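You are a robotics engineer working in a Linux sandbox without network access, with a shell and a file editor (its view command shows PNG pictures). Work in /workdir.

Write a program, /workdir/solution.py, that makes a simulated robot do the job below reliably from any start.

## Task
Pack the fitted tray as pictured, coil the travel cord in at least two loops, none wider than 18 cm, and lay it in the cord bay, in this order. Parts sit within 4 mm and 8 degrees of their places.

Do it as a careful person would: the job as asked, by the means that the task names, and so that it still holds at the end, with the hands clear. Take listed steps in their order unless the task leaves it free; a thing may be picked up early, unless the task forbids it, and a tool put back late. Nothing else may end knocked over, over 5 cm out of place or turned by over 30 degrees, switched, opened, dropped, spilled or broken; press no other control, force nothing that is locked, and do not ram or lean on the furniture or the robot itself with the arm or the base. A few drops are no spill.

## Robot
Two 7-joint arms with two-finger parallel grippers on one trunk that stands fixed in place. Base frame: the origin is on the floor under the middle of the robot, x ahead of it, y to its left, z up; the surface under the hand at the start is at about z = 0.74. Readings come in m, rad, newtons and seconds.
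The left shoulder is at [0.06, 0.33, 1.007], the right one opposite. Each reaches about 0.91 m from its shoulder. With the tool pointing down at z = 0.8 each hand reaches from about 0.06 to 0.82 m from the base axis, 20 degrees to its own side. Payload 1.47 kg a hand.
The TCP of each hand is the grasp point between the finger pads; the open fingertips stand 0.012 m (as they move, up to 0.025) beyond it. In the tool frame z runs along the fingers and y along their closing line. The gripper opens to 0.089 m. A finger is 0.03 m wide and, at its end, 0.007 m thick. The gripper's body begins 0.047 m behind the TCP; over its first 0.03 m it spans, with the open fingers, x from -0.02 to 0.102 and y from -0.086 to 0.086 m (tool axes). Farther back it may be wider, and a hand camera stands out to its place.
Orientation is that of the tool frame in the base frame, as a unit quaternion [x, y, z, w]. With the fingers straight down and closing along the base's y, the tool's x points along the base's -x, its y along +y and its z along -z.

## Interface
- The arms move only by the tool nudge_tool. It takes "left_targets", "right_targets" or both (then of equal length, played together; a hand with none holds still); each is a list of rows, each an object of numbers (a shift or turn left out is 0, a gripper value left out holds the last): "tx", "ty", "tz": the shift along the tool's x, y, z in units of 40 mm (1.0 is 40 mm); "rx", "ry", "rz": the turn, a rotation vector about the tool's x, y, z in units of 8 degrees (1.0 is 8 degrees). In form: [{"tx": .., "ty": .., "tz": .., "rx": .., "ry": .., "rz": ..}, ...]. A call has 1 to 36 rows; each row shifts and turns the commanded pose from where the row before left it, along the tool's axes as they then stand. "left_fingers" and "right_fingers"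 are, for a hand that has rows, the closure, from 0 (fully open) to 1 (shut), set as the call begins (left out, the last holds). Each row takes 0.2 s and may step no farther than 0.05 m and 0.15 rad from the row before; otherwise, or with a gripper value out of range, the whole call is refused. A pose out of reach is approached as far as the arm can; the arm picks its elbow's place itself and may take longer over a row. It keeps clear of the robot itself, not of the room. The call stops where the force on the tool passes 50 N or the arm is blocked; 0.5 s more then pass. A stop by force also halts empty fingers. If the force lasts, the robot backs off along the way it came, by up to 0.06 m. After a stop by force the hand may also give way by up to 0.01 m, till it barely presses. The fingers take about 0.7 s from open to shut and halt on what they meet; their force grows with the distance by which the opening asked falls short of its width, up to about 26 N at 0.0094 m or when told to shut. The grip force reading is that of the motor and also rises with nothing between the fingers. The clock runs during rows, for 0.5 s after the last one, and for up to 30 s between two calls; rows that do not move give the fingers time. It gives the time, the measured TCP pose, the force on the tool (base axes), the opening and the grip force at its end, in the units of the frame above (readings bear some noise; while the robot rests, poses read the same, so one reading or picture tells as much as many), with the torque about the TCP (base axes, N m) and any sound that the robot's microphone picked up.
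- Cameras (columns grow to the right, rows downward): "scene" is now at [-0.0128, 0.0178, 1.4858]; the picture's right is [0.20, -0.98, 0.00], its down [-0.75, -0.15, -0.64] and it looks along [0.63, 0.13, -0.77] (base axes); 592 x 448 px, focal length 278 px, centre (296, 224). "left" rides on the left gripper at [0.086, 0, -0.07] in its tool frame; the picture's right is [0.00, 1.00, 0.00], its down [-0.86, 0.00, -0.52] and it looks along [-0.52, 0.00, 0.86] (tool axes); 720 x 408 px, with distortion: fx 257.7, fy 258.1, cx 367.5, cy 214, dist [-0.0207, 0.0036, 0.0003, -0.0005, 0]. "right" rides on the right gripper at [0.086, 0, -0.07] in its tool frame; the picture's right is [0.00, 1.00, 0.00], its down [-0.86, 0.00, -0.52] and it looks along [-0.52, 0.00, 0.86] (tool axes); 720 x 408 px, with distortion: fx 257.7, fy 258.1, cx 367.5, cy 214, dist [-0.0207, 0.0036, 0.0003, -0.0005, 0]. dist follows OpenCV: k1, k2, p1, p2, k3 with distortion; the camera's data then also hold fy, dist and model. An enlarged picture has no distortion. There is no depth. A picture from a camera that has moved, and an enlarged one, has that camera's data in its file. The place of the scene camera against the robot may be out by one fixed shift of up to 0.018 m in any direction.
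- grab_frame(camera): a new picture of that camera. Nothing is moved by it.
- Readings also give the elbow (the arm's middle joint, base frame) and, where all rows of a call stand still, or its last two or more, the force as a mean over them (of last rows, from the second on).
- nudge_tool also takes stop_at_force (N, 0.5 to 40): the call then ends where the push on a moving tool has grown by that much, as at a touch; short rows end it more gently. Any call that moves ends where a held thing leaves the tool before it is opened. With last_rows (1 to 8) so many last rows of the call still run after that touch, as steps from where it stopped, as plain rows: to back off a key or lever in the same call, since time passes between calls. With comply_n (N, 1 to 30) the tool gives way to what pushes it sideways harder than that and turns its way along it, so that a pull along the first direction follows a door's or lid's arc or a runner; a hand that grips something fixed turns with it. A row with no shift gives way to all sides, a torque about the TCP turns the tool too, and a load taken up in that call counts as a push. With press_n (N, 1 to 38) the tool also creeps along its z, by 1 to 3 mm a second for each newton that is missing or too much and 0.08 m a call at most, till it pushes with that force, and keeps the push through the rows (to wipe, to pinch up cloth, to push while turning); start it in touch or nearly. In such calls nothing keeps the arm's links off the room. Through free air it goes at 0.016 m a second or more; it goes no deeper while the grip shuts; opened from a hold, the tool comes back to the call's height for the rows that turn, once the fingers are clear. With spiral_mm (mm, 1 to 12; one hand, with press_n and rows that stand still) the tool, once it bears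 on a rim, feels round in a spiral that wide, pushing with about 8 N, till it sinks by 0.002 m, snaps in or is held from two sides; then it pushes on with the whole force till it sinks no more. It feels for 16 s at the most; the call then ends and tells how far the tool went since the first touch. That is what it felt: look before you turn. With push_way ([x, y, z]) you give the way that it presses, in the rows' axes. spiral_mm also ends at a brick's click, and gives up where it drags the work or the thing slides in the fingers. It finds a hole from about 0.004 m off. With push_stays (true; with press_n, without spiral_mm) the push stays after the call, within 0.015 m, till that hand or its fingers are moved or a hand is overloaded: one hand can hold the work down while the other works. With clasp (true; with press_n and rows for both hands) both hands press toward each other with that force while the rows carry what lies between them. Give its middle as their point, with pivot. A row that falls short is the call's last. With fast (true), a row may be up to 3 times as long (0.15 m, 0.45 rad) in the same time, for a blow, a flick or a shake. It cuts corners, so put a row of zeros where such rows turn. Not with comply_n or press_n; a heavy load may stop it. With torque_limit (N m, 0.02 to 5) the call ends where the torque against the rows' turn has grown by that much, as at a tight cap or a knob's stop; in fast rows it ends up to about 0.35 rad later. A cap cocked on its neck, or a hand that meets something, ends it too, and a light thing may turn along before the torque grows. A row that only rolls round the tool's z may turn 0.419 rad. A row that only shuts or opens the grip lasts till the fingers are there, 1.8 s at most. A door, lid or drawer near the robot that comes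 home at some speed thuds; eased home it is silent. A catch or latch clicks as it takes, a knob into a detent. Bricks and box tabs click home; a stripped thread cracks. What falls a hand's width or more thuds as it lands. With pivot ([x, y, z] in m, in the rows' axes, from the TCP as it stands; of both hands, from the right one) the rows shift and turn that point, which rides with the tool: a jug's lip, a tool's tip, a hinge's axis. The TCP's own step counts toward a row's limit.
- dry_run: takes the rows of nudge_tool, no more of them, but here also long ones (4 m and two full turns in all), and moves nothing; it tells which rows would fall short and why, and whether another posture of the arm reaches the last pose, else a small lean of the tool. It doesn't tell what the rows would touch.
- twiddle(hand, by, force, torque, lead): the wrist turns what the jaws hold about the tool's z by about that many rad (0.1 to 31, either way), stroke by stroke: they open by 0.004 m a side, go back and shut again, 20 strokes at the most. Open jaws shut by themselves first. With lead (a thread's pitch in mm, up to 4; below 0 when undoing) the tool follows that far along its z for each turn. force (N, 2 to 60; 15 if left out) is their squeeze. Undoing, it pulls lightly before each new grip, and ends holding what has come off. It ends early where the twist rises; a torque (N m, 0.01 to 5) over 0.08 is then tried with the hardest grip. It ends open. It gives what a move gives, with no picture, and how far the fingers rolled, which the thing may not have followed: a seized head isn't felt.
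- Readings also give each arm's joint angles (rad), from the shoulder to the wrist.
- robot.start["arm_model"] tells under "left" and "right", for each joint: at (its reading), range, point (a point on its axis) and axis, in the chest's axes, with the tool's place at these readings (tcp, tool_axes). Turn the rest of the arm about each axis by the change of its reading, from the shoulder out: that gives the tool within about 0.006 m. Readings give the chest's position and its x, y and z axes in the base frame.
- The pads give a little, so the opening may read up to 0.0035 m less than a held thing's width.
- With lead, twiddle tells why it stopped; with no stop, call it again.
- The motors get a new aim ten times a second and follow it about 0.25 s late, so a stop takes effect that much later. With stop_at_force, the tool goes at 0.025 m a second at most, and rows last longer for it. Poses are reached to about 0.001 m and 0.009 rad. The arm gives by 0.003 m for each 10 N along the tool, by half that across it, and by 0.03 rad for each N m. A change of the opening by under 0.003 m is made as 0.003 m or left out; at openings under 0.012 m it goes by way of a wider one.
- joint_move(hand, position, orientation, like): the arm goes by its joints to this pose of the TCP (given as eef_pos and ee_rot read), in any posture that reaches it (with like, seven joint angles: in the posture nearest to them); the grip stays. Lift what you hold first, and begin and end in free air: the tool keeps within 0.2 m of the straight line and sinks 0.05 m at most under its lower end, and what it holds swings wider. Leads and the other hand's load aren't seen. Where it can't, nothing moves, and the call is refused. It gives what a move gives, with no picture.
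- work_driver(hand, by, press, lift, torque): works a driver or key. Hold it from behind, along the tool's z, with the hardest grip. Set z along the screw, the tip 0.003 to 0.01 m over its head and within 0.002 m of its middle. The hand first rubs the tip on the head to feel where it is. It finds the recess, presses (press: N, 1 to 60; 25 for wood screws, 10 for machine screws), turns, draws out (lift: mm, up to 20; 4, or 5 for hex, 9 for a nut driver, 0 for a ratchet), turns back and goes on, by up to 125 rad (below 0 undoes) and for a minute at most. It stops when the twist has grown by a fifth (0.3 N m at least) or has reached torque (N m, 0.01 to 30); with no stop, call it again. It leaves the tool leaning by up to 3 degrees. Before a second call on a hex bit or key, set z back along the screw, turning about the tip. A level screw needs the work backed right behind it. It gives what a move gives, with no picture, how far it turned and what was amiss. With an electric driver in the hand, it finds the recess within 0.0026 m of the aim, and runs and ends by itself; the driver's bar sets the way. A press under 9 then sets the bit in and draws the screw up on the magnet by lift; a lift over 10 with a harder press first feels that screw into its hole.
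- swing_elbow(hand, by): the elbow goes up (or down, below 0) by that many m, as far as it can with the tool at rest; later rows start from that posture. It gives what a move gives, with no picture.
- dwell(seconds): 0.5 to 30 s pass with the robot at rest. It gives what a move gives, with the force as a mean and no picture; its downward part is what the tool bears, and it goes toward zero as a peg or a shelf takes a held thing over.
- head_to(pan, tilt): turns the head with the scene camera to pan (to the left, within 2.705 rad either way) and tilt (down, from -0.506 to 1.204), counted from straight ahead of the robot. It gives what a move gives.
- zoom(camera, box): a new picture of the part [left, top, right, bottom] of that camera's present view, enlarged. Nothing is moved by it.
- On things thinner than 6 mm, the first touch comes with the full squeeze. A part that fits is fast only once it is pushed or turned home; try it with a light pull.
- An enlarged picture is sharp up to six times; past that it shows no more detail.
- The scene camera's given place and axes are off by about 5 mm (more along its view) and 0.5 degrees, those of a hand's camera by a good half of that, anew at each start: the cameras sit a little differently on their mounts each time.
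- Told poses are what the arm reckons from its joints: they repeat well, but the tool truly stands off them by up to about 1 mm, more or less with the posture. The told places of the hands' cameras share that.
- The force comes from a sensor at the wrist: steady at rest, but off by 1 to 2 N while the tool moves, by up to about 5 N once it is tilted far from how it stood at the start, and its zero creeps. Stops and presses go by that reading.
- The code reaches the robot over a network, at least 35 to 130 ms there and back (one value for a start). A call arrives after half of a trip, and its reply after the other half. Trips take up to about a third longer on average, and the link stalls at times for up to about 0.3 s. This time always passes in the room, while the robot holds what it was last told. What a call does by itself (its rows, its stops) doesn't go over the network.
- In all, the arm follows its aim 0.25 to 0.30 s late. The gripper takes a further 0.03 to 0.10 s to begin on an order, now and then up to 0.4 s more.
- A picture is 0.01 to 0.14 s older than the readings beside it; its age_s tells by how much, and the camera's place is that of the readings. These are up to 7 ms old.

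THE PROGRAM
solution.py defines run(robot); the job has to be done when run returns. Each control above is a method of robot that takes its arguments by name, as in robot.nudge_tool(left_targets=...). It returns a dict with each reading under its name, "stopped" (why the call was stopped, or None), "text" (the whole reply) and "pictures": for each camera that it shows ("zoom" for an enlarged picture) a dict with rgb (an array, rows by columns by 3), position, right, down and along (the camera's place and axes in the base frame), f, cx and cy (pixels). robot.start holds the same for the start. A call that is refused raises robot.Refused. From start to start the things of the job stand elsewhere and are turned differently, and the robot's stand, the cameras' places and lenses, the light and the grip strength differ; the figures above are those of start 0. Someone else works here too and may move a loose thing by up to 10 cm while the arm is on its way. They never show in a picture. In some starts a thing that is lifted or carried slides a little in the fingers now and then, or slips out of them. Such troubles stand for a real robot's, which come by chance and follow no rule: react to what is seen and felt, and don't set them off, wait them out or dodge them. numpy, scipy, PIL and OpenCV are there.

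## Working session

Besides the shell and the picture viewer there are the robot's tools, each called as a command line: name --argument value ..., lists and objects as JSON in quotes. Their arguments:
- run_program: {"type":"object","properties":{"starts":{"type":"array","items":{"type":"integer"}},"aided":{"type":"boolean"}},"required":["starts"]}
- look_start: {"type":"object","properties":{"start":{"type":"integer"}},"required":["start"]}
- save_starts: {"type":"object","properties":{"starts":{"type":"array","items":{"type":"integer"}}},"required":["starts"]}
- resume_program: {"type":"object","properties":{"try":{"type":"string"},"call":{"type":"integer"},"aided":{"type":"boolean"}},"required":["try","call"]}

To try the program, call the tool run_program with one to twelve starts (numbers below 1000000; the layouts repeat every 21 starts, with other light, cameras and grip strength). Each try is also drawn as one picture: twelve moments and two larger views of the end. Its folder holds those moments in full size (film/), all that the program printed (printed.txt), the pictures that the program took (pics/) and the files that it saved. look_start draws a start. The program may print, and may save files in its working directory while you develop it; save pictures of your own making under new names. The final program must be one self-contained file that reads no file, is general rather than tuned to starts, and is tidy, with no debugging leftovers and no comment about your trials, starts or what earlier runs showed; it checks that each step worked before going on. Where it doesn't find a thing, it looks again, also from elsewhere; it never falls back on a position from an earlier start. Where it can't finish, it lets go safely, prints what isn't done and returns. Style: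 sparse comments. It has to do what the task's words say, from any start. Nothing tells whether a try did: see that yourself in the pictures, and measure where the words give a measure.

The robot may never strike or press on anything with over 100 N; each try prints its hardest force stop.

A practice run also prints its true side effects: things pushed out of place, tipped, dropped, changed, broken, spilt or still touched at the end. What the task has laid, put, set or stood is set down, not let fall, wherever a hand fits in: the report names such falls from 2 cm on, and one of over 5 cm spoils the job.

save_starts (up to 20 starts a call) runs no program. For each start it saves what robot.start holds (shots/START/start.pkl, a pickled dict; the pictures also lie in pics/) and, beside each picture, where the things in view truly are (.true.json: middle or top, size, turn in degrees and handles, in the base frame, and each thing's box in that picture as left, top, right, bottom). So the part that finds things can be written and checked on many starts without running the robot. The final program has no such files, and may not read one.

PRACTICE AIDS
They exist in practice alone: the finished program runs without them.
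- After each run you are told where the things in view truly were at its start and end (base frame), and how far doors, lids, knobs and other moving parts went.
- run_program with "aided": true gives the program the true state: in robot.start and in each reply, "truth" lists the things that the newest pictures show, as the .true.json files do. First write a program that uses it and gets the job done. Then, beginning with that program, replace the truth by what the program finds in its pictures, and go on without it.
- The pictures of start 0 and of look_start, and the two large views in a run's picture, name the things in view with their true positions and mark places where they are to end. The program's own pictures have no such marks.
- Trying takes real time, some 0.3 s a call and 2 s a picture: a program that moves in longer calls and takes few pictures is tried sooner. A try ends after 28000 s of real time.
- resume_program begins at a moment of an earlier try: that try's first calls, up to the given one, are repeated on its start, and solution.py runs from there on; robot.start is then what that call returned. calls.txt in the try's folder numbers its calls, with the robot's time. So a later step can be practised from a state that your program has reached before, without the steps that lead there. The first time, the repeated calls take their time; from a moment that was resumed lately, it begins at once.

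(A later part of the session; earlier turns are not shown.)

View /tmp/a.png

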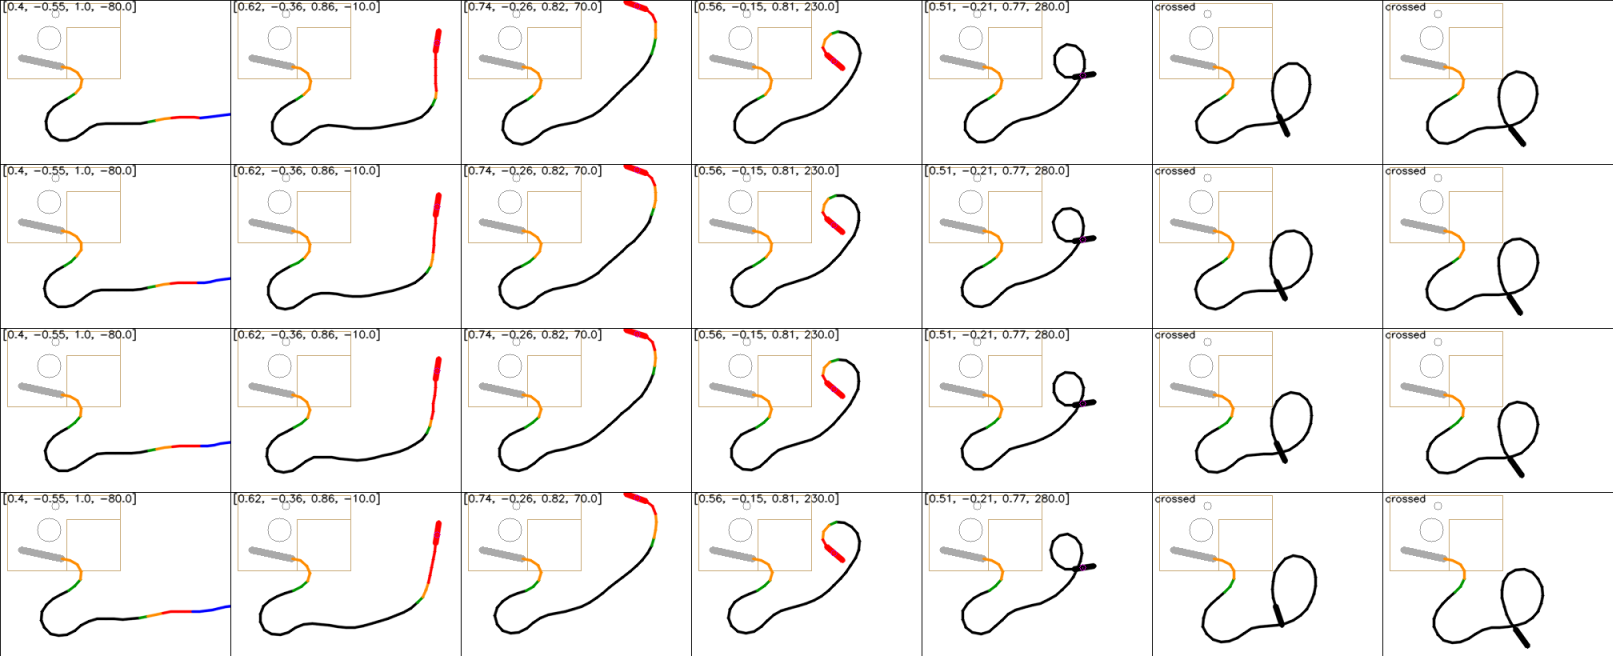

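```bash
cd /workdir; ls -la . dev dev/src; cat dev/mk.sh; wc -l dev/src/*
```

```text
.:
total 72
drwxr-xr-x  8 agent agent  4096 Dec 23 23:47 .
drwxr-xr-x 22 root  root   4096 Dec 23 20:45 ..
-rw-r--r--  1 agent agent   596 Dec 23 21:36 MUJOCO_LOG.TXT
drwxr-xr-x  2 agent agent  4096 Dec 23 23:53 __pycache__
drwxr-xr-x  3 agent agent  4096 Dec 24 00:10 dev
drwxr-xr-x  2 agent agent  4096 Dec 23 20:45 pics
drwxr-xr-x 26 agent agent  4096 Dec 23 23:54 runs
drwxr-xr-x 22 agent agent  4096 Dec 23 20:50 shots
-rw-r--r--  1 agent agent 25012 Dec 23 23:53 solution.py
drwxr-xr-x  3 agent agent  4096 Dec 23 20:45 start0
-rw-r--r--  1 agent agent   723 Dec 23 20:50 tab.py

dev:
total 236
drwxr-xr-x 3 agent agent  4096 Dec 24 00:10 .
drwxr-xr-x 8 agent agent  4096 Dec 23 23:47 ..
-rw-r--r-- 1 agent agent   388 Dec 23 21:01 P1.pkl
-rw-r--r-- 1 agent agent   939 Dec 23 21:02 P2cam.pkl
-rw-r--r-- 1 agent agent   939 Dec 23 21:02 P2tcp.pkl
-rw-r--r-- 1 agent agent   973 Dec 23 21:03 P3avgavg.pkl
-rw-r--r-- 1 agent agent   973 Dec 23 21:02 P3camcam.pkl
-rw-r--r-- 1 agent agent   973 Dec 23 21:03 P3camtcp.pkl
-rw-r--r-- 1 agent agent   973 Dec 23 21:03 P3tcpcam.pkl
-rw-r--r-- 1 agent agent   973 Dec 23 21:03 P3tcptcp.pkl
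-rw-r--r-- 1 agent agent  6244 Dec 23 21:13 base.py
-rw-r--r-- 1 agent agent  2113 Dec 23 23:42 cal2.py
-rw-r--r-- 1 agent agent  3236 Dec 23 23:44 cal3.py
-rw-r--r-- 1 agent agent  1348 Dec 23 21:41 cma.py
-rw-r--r-- 1 agent agent  1904 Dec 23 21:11 cord0.npy
-rw-r--r-- 1 agent agent   699 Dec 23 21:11 cordlen.py
-rw-r--r-- 1 agent agent  1211 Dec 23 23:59 data.py
-rw-r--r-- 1 agent agent  2487 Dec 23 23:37 e_flip.py
-rw-r--r-- 1 agent agent  1808 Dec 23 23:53 e_survey.py
-rw-r--r-- 1 agent agent  1169 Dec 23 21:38 exp.py
-rw-r--r-- 1 agent agent  4990 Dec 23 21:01 fit.py
-rw-r--r-- 1 agent agent   256 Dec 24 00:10 fit3.npy
-rw-r--r-- 1 agent agent   919 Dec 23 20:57 kin.py
-rw-r--r-- 1 agent agent   713 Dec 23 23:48 layouts.py
-rw-r--r-- 1 agent agent   957 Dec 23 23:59 lib.py
-rwxr-xr-x 1 agent agent   106 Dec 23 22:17 mk.sh
-rw-r--r-- 1 agent agent   850 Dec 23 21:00 mont.py
-rw-r--r-- 1 agent agent   240 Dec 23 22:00 opt_A.npy
-rw-r--r-- 1 agent agent   240 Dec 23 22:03 opt_B.npy
-rw-r--r-- 1 agent agent  1464 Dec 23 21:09 parts1.py
-rw-r--r-- 1 agent agent  3152 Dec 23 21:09 parts2.py
-rw-r--r-- 1 agent agent  3378 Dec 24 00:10 pq.py
-rw-r--r-- 1 agent agent 14057 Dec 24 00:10 rod.py
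-rw-r--r-- 1 agent agent  9195 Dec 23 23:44 rod2.py
-rw-r--r-- 1 agent agent  2523 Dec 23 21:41 rodcal.py
-rw-r--r-- 1 agent agent   192 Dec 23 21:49 rodfit.npy
-rw-r--r-- 1 agent agent   337 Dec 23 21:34 rodview.py
-rw-r--r-- 1 agent agent  2800 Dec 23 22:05 seq.py
-rw-r--r-- 1 agent agent   363 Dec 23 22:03 seqview.py
-rw-r--r-- 1 agent agent  3392 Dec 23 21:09 shape.py
-rw-r--r-- 1 agent agent  1392 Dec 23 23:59 shim.py
drwxr-xr-x 2 agent agent  4096 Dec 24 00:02 src
-rw-r--r-- 1 agent agent   797 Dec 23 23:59 t_find.py
-rw-r--r-- 1 agent agent   399 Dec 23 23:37 t_flip.py
-rw-r--r-- 1 agent agent   499 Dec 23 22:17 t_ik.py
-rw-r--r-- 1 agent agent   365 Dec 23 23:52 t_spot.py
-rw-r--r-- 1 agent agent   313 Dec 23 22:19 t_tr.py
-rw-r--r-- 1 agent agent  1050 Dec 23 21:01 tray1.py
-rw-r--r-- 1 agent agent  2197 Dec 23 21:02 tray2.py
-rw-r--r-- 1 agent agent  1019 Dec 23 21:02 tray3.py
-rw-r--r-- 1 agent agent   958 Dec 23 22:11 wind.py
-rw-r--r-- 1 agent agent   752 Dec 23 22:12 wind2.py

dev/src:
total 60
drwxr-xr-x 2 agent agent 4096 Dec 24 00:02 .
drwxr-xr-x 3 agent agent 4096 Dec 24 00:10 ..
-rw-r--r-- 1 agent agent 1217 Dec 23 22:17 00_head.py
-rw-r--r-- 1 agent agent 6410 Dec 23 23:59 10_arm.py
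-rw-r--r-- 1 agent agent 3533 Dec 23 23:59 20_view.py
-rw-r--r-- 1 agent agent 2189 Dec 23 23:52 30_fit.py
-rw-r--r-- 1 agent agent 5062 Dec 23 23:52 35_tray.py
-rw-r--r-- 1 agent agent 4787 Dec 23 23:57 40_parts.py
-rw-r--r-- 1 agent agent 6404 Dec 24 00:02 45_find.py
-rw-r--r-- 1 agent agent 2194 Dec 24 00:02 50_room.py
-rw-r--r-- 1 agent agent 3512 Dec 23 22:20 60_trace.py
#!/bin/sh
cd /workdir; cat dev/src/*.py dev/shim.py "$@" > solution.py; python3 -m py_compile solution.py
   54 dev/src/00_head.py
  146 dev/src/10_arm.py
   81 dev/src/20_view.py
   43 dev/src/30_fit.py
  112 dev/src/35_tray.py
  103 dev/src/40_parts.py
  127 dev/src/45_find.py
   43 dev/src/50_room.py
   60 dev/src/60_trace.py
  769 total
```

```bash
cd /workdir; cat dev/src/00_head.py dev/src/10_arm.py dev/src/20_view.py
```

```text
"""Pack the fitted tray as its leaflet shows, then coil the travel cord into the cord bay."""
import itertools

import cv2
import numpy as np
from scipy.ndimage import gaussian_filter1d
from scipy.optimize import least_squares
from scipy.spatial import cKDTree
from scipy.spatial.transform import Rotation as Rot

TABLE = 0.74
FLOOR = TABLE + 0.005
RIM = TABLE + 0.0288
UP = np.array([0.0, 0.0, 1.0])
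FULL_GAP = 0.0889


class Trouble(Exception):
    """A step did not work out and may be tried again."""


def vec(*values):
    return np.array(values, float)


def unit(v):
    return v / (np.linalg.norm(v, axis=-1, keepdims=True) + 1e-12)


def turn(rotvec):
    return Rot.from_rotvec(rotvec).as_matrix()


def yawed(angle):
    return turn(np.multiply.outer(angle, UP))


def rotvec(R):
    return Rot.from_matrix(R).as_rotvec()


def heading(v):
    return np.arctan2(v[..., 1], v[..., 0])


def wrap(angle, period=2 * np.pi):
    return (angle + period / 2) % period - period / 2


def aim(yaw=0.0, pitch=0.0, roll=0.0):
    """Fingers down, tipped toward the heading yaw by pitch; at roll 0 the camera leads."""
    return Rot.from_euler("ZYZ", [yaw, -pitch, roll]).as_matrix() @ np.diag([1.0, -1.0, -1.0])


# ---------------------------------------------------------------- arms

def tip_depth(gap):
    """How far the fingertips stand beyond the TCP at this opening."""
    return np.sqrt(0.055 ** 2 - (gap / 2 - 0.009) ** 2) - 0.03004


class Chain:
    """Kinematics of one arm, for many postures at once."""

    def __init__(self, start, side):
        model = start["arm_model"][side]
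        origin, axes = np.array(start["chest position"]), np.array(start["chest axes"])
        self.at = np.array(model["at"])
        self.low, self.high = np.array(model["range"]).T
        self.points = origin + np.array(model["point"]) @ axes
        self.axes = unit(np.array(model["axis"]) @ axes)
        self.tcp = origin + np.array(model["tcp"]) @ axes
        self.tool = turn(rotvec((np.array(model["tool_axes"]) @ axes).T))
        self.cross = np.array([np.cross(np.eye(3), a) for a in self.axes])
        self.shoulder = self.points[0]

    def forward(self, q):
        q = np.atleast_2d(q)
        R, t = np.tile(np.eye(3), (len(q), 1, 1)), np.zeros((len(q), 3))
        points, axes = np.zeros((2, len(q), 7, 3))
        for i, K in enumerate(self.cross):
            points[:, i], axes[:, i] = R @ self.points[i] + t, R @ self.axes[i]
            d = (q[:, i] - self.at[i])[:, None, None]
            R = R @ (np.eye(3) + np.sin(d) * K + (1 - np.cos(d)) * (K @ K))
            t = points[:, i] - R @ self.points[i]
        return R @ self.tcp + t, R @ self.tool, points, axes

    def inverse(self, p, R, q=None, steps=40):
        """Joint angles with the elbow high, and how far they miss the pose."""
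        p, R = np.atleast_2d(p), np.reshape(R, (-1, 3, 3))
        if q is None:
            q = np.tile([0, 0.3, 0, 1.5, 0, 1.3, 0], (len(p), 1))
            q[:, 0] = np.sign(self.axes[0, 2]) * heading(p - self.shoulder)
            _, Q, _, axes = self.forward(q)
            Q = turn(np.cross(Q[:, :, 2], R[:, :, 2])) @ Q
            sine = (np.cross(Q[:, :, 0], R[:, :, 0]) * R[:, :, 2]).sum(1) * (axes[:, 6, 2] * -1).round()
            q[:, 6] = np.arctan2(sine, (Q[:, :, 0] * R[:, :, 0]).sum(1))
        q = np.array(np.broadcast_to(q, (len(p), 7)))
        for i in range(steps):
            t, Q, points, axes = self.forward(q)
            miss = np.c_[p - t, 0.3 * rotvec(R @ Q.transpose(0, 2, 1))]
            Jt = np.concatenate([np.cross(axes, t[:, None] - points), 0.3 * axes], 2)
            J = Jt.transpose(0, 2, 1)
            wish = np.zeros_like(q)
            wish[:, 2] = -0.3 * q[:, 2] * (i < steps - 8)
            rest = miss[..., None] - J @ wish[..., None]
            step = wish + (Jt @ np.linalg.solve(J @ Jt + 4e-4 * np.eye(6), rest))[..., 0]
            step *= np.minimum(1, 0.4 / (np.abs(step).max(1, keepdims=True) + 1e-9))
            q = np.clip(q + step, self.low + 0.05, self.high - 0.05)
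        return q, np.linalg.norm(miss, axis=1)


class Link:
    """The robot together with its newest readings."""

    def __init__(self, robot):
        self.robot, self.reading = robot, dict(robot.start)

    def call(self, control, **arguments):
        try:
            reply = getattr(self.robot, control)(**arguments)
        except self.robot.Refused as refusal:
            raise Trouble(f"{control} was refused: {refusal}") from None
        self.reading.update(reply)
        return reply


class Hand:
    def __init__(self, link, side):
        self.link, self.side = link, side
        self.chain = Chain(link.reading, side)
        self.mount, self.tint = np.zeros(6), None

    def read(self, name):
        return np.array(self.link.reading[f"{self.side}_{name}"], float)

    @property
    def p(self):
        return self.read("eef_pos")

    @property
    def R(self):
        return Rot.from_quat(self.read("ee_rot")).as_matrix()

    @property
    def gap(self):
        return float(self.read("finger_gap"))

    def rows(self, poses, step=0.035):
        p, R, rows = self.p, self.R, []
        for q, Q in poses:
            spin = rotvec(R.T @ Q)
            n = max(1, int(np.ceil(max(np.linalg.norm(q - p) / step, np.linalg.norm(spin) / 0.135))))
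            for i in range(n):
                values = np.r_[(q - p) @ R @ turn(spin * i / n) / 0.04, np.degrees(spin) / 8] / n
                rows.append(dict(zip(("tx", "ty", "tz", "rx", "ry", "rz"), values.tolist())))
            p, R = q, Q
        return rows

    def follow(self, poses, step=0.035, **options):
        """Move through the poses; gives the reason if the move was stopped."""
        rows = self.rows(poses, step)
        for i in range(0, len(rows), 36):
            reply = self.link.call("nudge_tool", **{f"{self.side}_targets": rows[i:i + 36]}, **options)
            if reply["stopped"]:
                return reply["stopped"]
        return None

    def move(self, p, R=None, step=0.035, **options):
        return self.follow([(np.array(p, float), self.R if R is None else R)], step, **options)

    def jump(self, p, R, like=None):
        """Go to a pose in free air by the joints."""
        if like is None:
            q, miss = self.chain.inverse(p, R)
            if miss[0] > 0.002:
                raise Trouble("a pose is out of reach")
            like = q[0]
        reply = self.link.call("joint_move", hand=self.side, position=np.array(p, float).tolist(),
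                               orientation=Rot.from_matrix(R).as_quat().tolist(), like=like.tolist())
        if reply["stopped"]:
            raise Trouble(f"the {self.side} arm was stopped: {reply['stopped']}")

    def fingers(self, gap):
        closure = float(np.clip(1 - gap / FULL_GAP, 0, 1))
        self.link.call("nudge_tool", **{f"{self.side}_targets": [{}], f"{self.side}_fingers": closure})
        return self.gap

    def look(self, point=None, size=0.1):
        """An undistorted picture: the whole view, or enlarged round a point."""
        box = [0, 0, 720, 408]
        if point is not None:
            c = ((point - self.p) @ self.R - CAMERA_AT) @ CAMERA_AXES
            half = np.clip(129 * size / c[2], 34, 204) * vec(720 / 408, 1)
            middle = np.clip(vec(367, 214) + 258 * c[:2] / c[2], half, vec(720, 408) - half)
            box = np.r_[middle - half, middle + half].round().astype(int).tolist()
        picture = self.link.call("zoom", camera=self.side, box=box)["pictures"]["zoom"]
        return View(picture, self.p, self.gap, self.mount, self.tint)


# ---------------------------------------------------------------- pictures

CAMERA_AT = vec(0.086, 0, -0.07)
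CAMERA_AXES = turn(rotvec(np.array([[0, 1, 0], [-0.8565, 0, -0.5161], [-0.5161, 0, 0.8565]]).T))


def box_points(x, y, z):
    return np.array(list(itertools.product(x, y, z)), float)


def gripper_pieces(gap):
    """Convex pieces that cover the gripper, in tool axes."""
    tip, half = tip_depth(gap), gap / 2
    pieces = [box_points((-0.02, 0.03), (-0.06, 0.06), (-0.065, -0.047))]
    for sign in (-1, 1):
        pad = box_points((-0.016, 0.016), (half - 0.001, half + 0.008), (tip - 0.045, tip + 0.001))
        back = box_points((-0.016, 0.016), (half, half + 0.017), (tip - 0.045, tip - 0.02))
        lever = box_points((-0.016, 0.018), (0.005, half * 0.6 + 0.055), (-0.06, -0.05))
        pieces += [np.r_[pad, back] * [1, sign, 1], np.r_[back[::2], lever] * [1, sign, 1]]
    return pieces


class View:
    """A picture of a hand camera with its place; mount is that hand's correction."""

    def __init__(self, picture, tcp, gap, mount, tint=None):
        self.rgb = cv2.GaussianBlur(np.asarray(picture["rgb"], np.float32), (0, 0), 0.7)
        self.f, self.centre = picture["f"], vec(picture["cx"], picture["cy"]) - 0.5
        self.told = turn(rotvec(np.array([picture["right"], picture["down"], picture["along"]]).T))
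        self.tcp, self.gap, self.tool = tcp, gap, self.told @ CAMERA_AXES.T
        self.tint, self.paints = tint, None
        self.place(mount)

    def place(self, mount):
        self.p = self.tcp + self.tool @ CAMERA_AT + self.told @ mount[:3]
        self.axes = self.told @ turn(mount[3:])

    def project(self, X):
        c = (X - self.p) @ self.axes
        return self.centre + self.f * c[..., :2] / np.maximum(c[..., 2:], 1e-3)

    def scale(self, X):
        """Pixels per metre at this point."""
        return self.f / np.linalg.norm(X - self.p)

    def on_plane(self, uv, z):
        ray = np.concatenate([(uv - self.centre) / self.f, np.ones_like(uv[..., :1])], -1) @ self.axes.T
        return self.p + ray * (z - self.p[2]) / np.minimum(ray[..., 2:], -1e-3)

    def cover(self, pieces):
        mask = np.zeros(self.rgb.shape[:2], np.uint8)
        for piece in pieces:
            hull = cv2.convexHull(np.clip(self.project(piece), -2e4, 2e4).astype(np.float32))
            cv2.fillConvexPoly(mask, (hull * 8).round().astype(np.int32), 1, shift=3)
        return mask > 0

    def gripper(self):
        return self.cover([self.tcp + piece @ self.tool.T for piece in gripper_pieces(self.gap)])


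def sample(image, uv, outside=np.nan):
    """Interpolated values of an image at any array of pixel places."""
    flat = np.asarray(uv, np.float32).reshape(-1, 2)
    grid = np.r_[flat, np.zeros((-len(flat) % 1024, 2), np.float32)].reshape(-1, 1024, 2)
    values = cv2.remap(image, grid, None, cv2.INTER_LINEAR, borderMode=cv2.BORDER_CONSTANT,
                       borderValue=(outside,) * 4)
    return values.reshape(-1, *image.shape[2:])[:len(flat)].reshape(*uv.shape[:-1], *image.shape[2:])


def disc(radius):
    return cv2.getStructuringElement(cv2.MORPH_ELLIPSE, (2 * int(round(radius)) + 1,) * 2)


def viewpoint(eye, target, facing=0.0):
    """The tool pose at which its camera looks from eye at target, the picture's top toward facing."""
    along = unit(target - eye)
    right = unit(np.cross(along, yawed(facing)[:, 0] + 0.3 * UP))
    R = np.array([right, np.cross(along, right), along]).T @ CAMERA_AXES.T
    return eye - R @ CAMERA_AT, R
```

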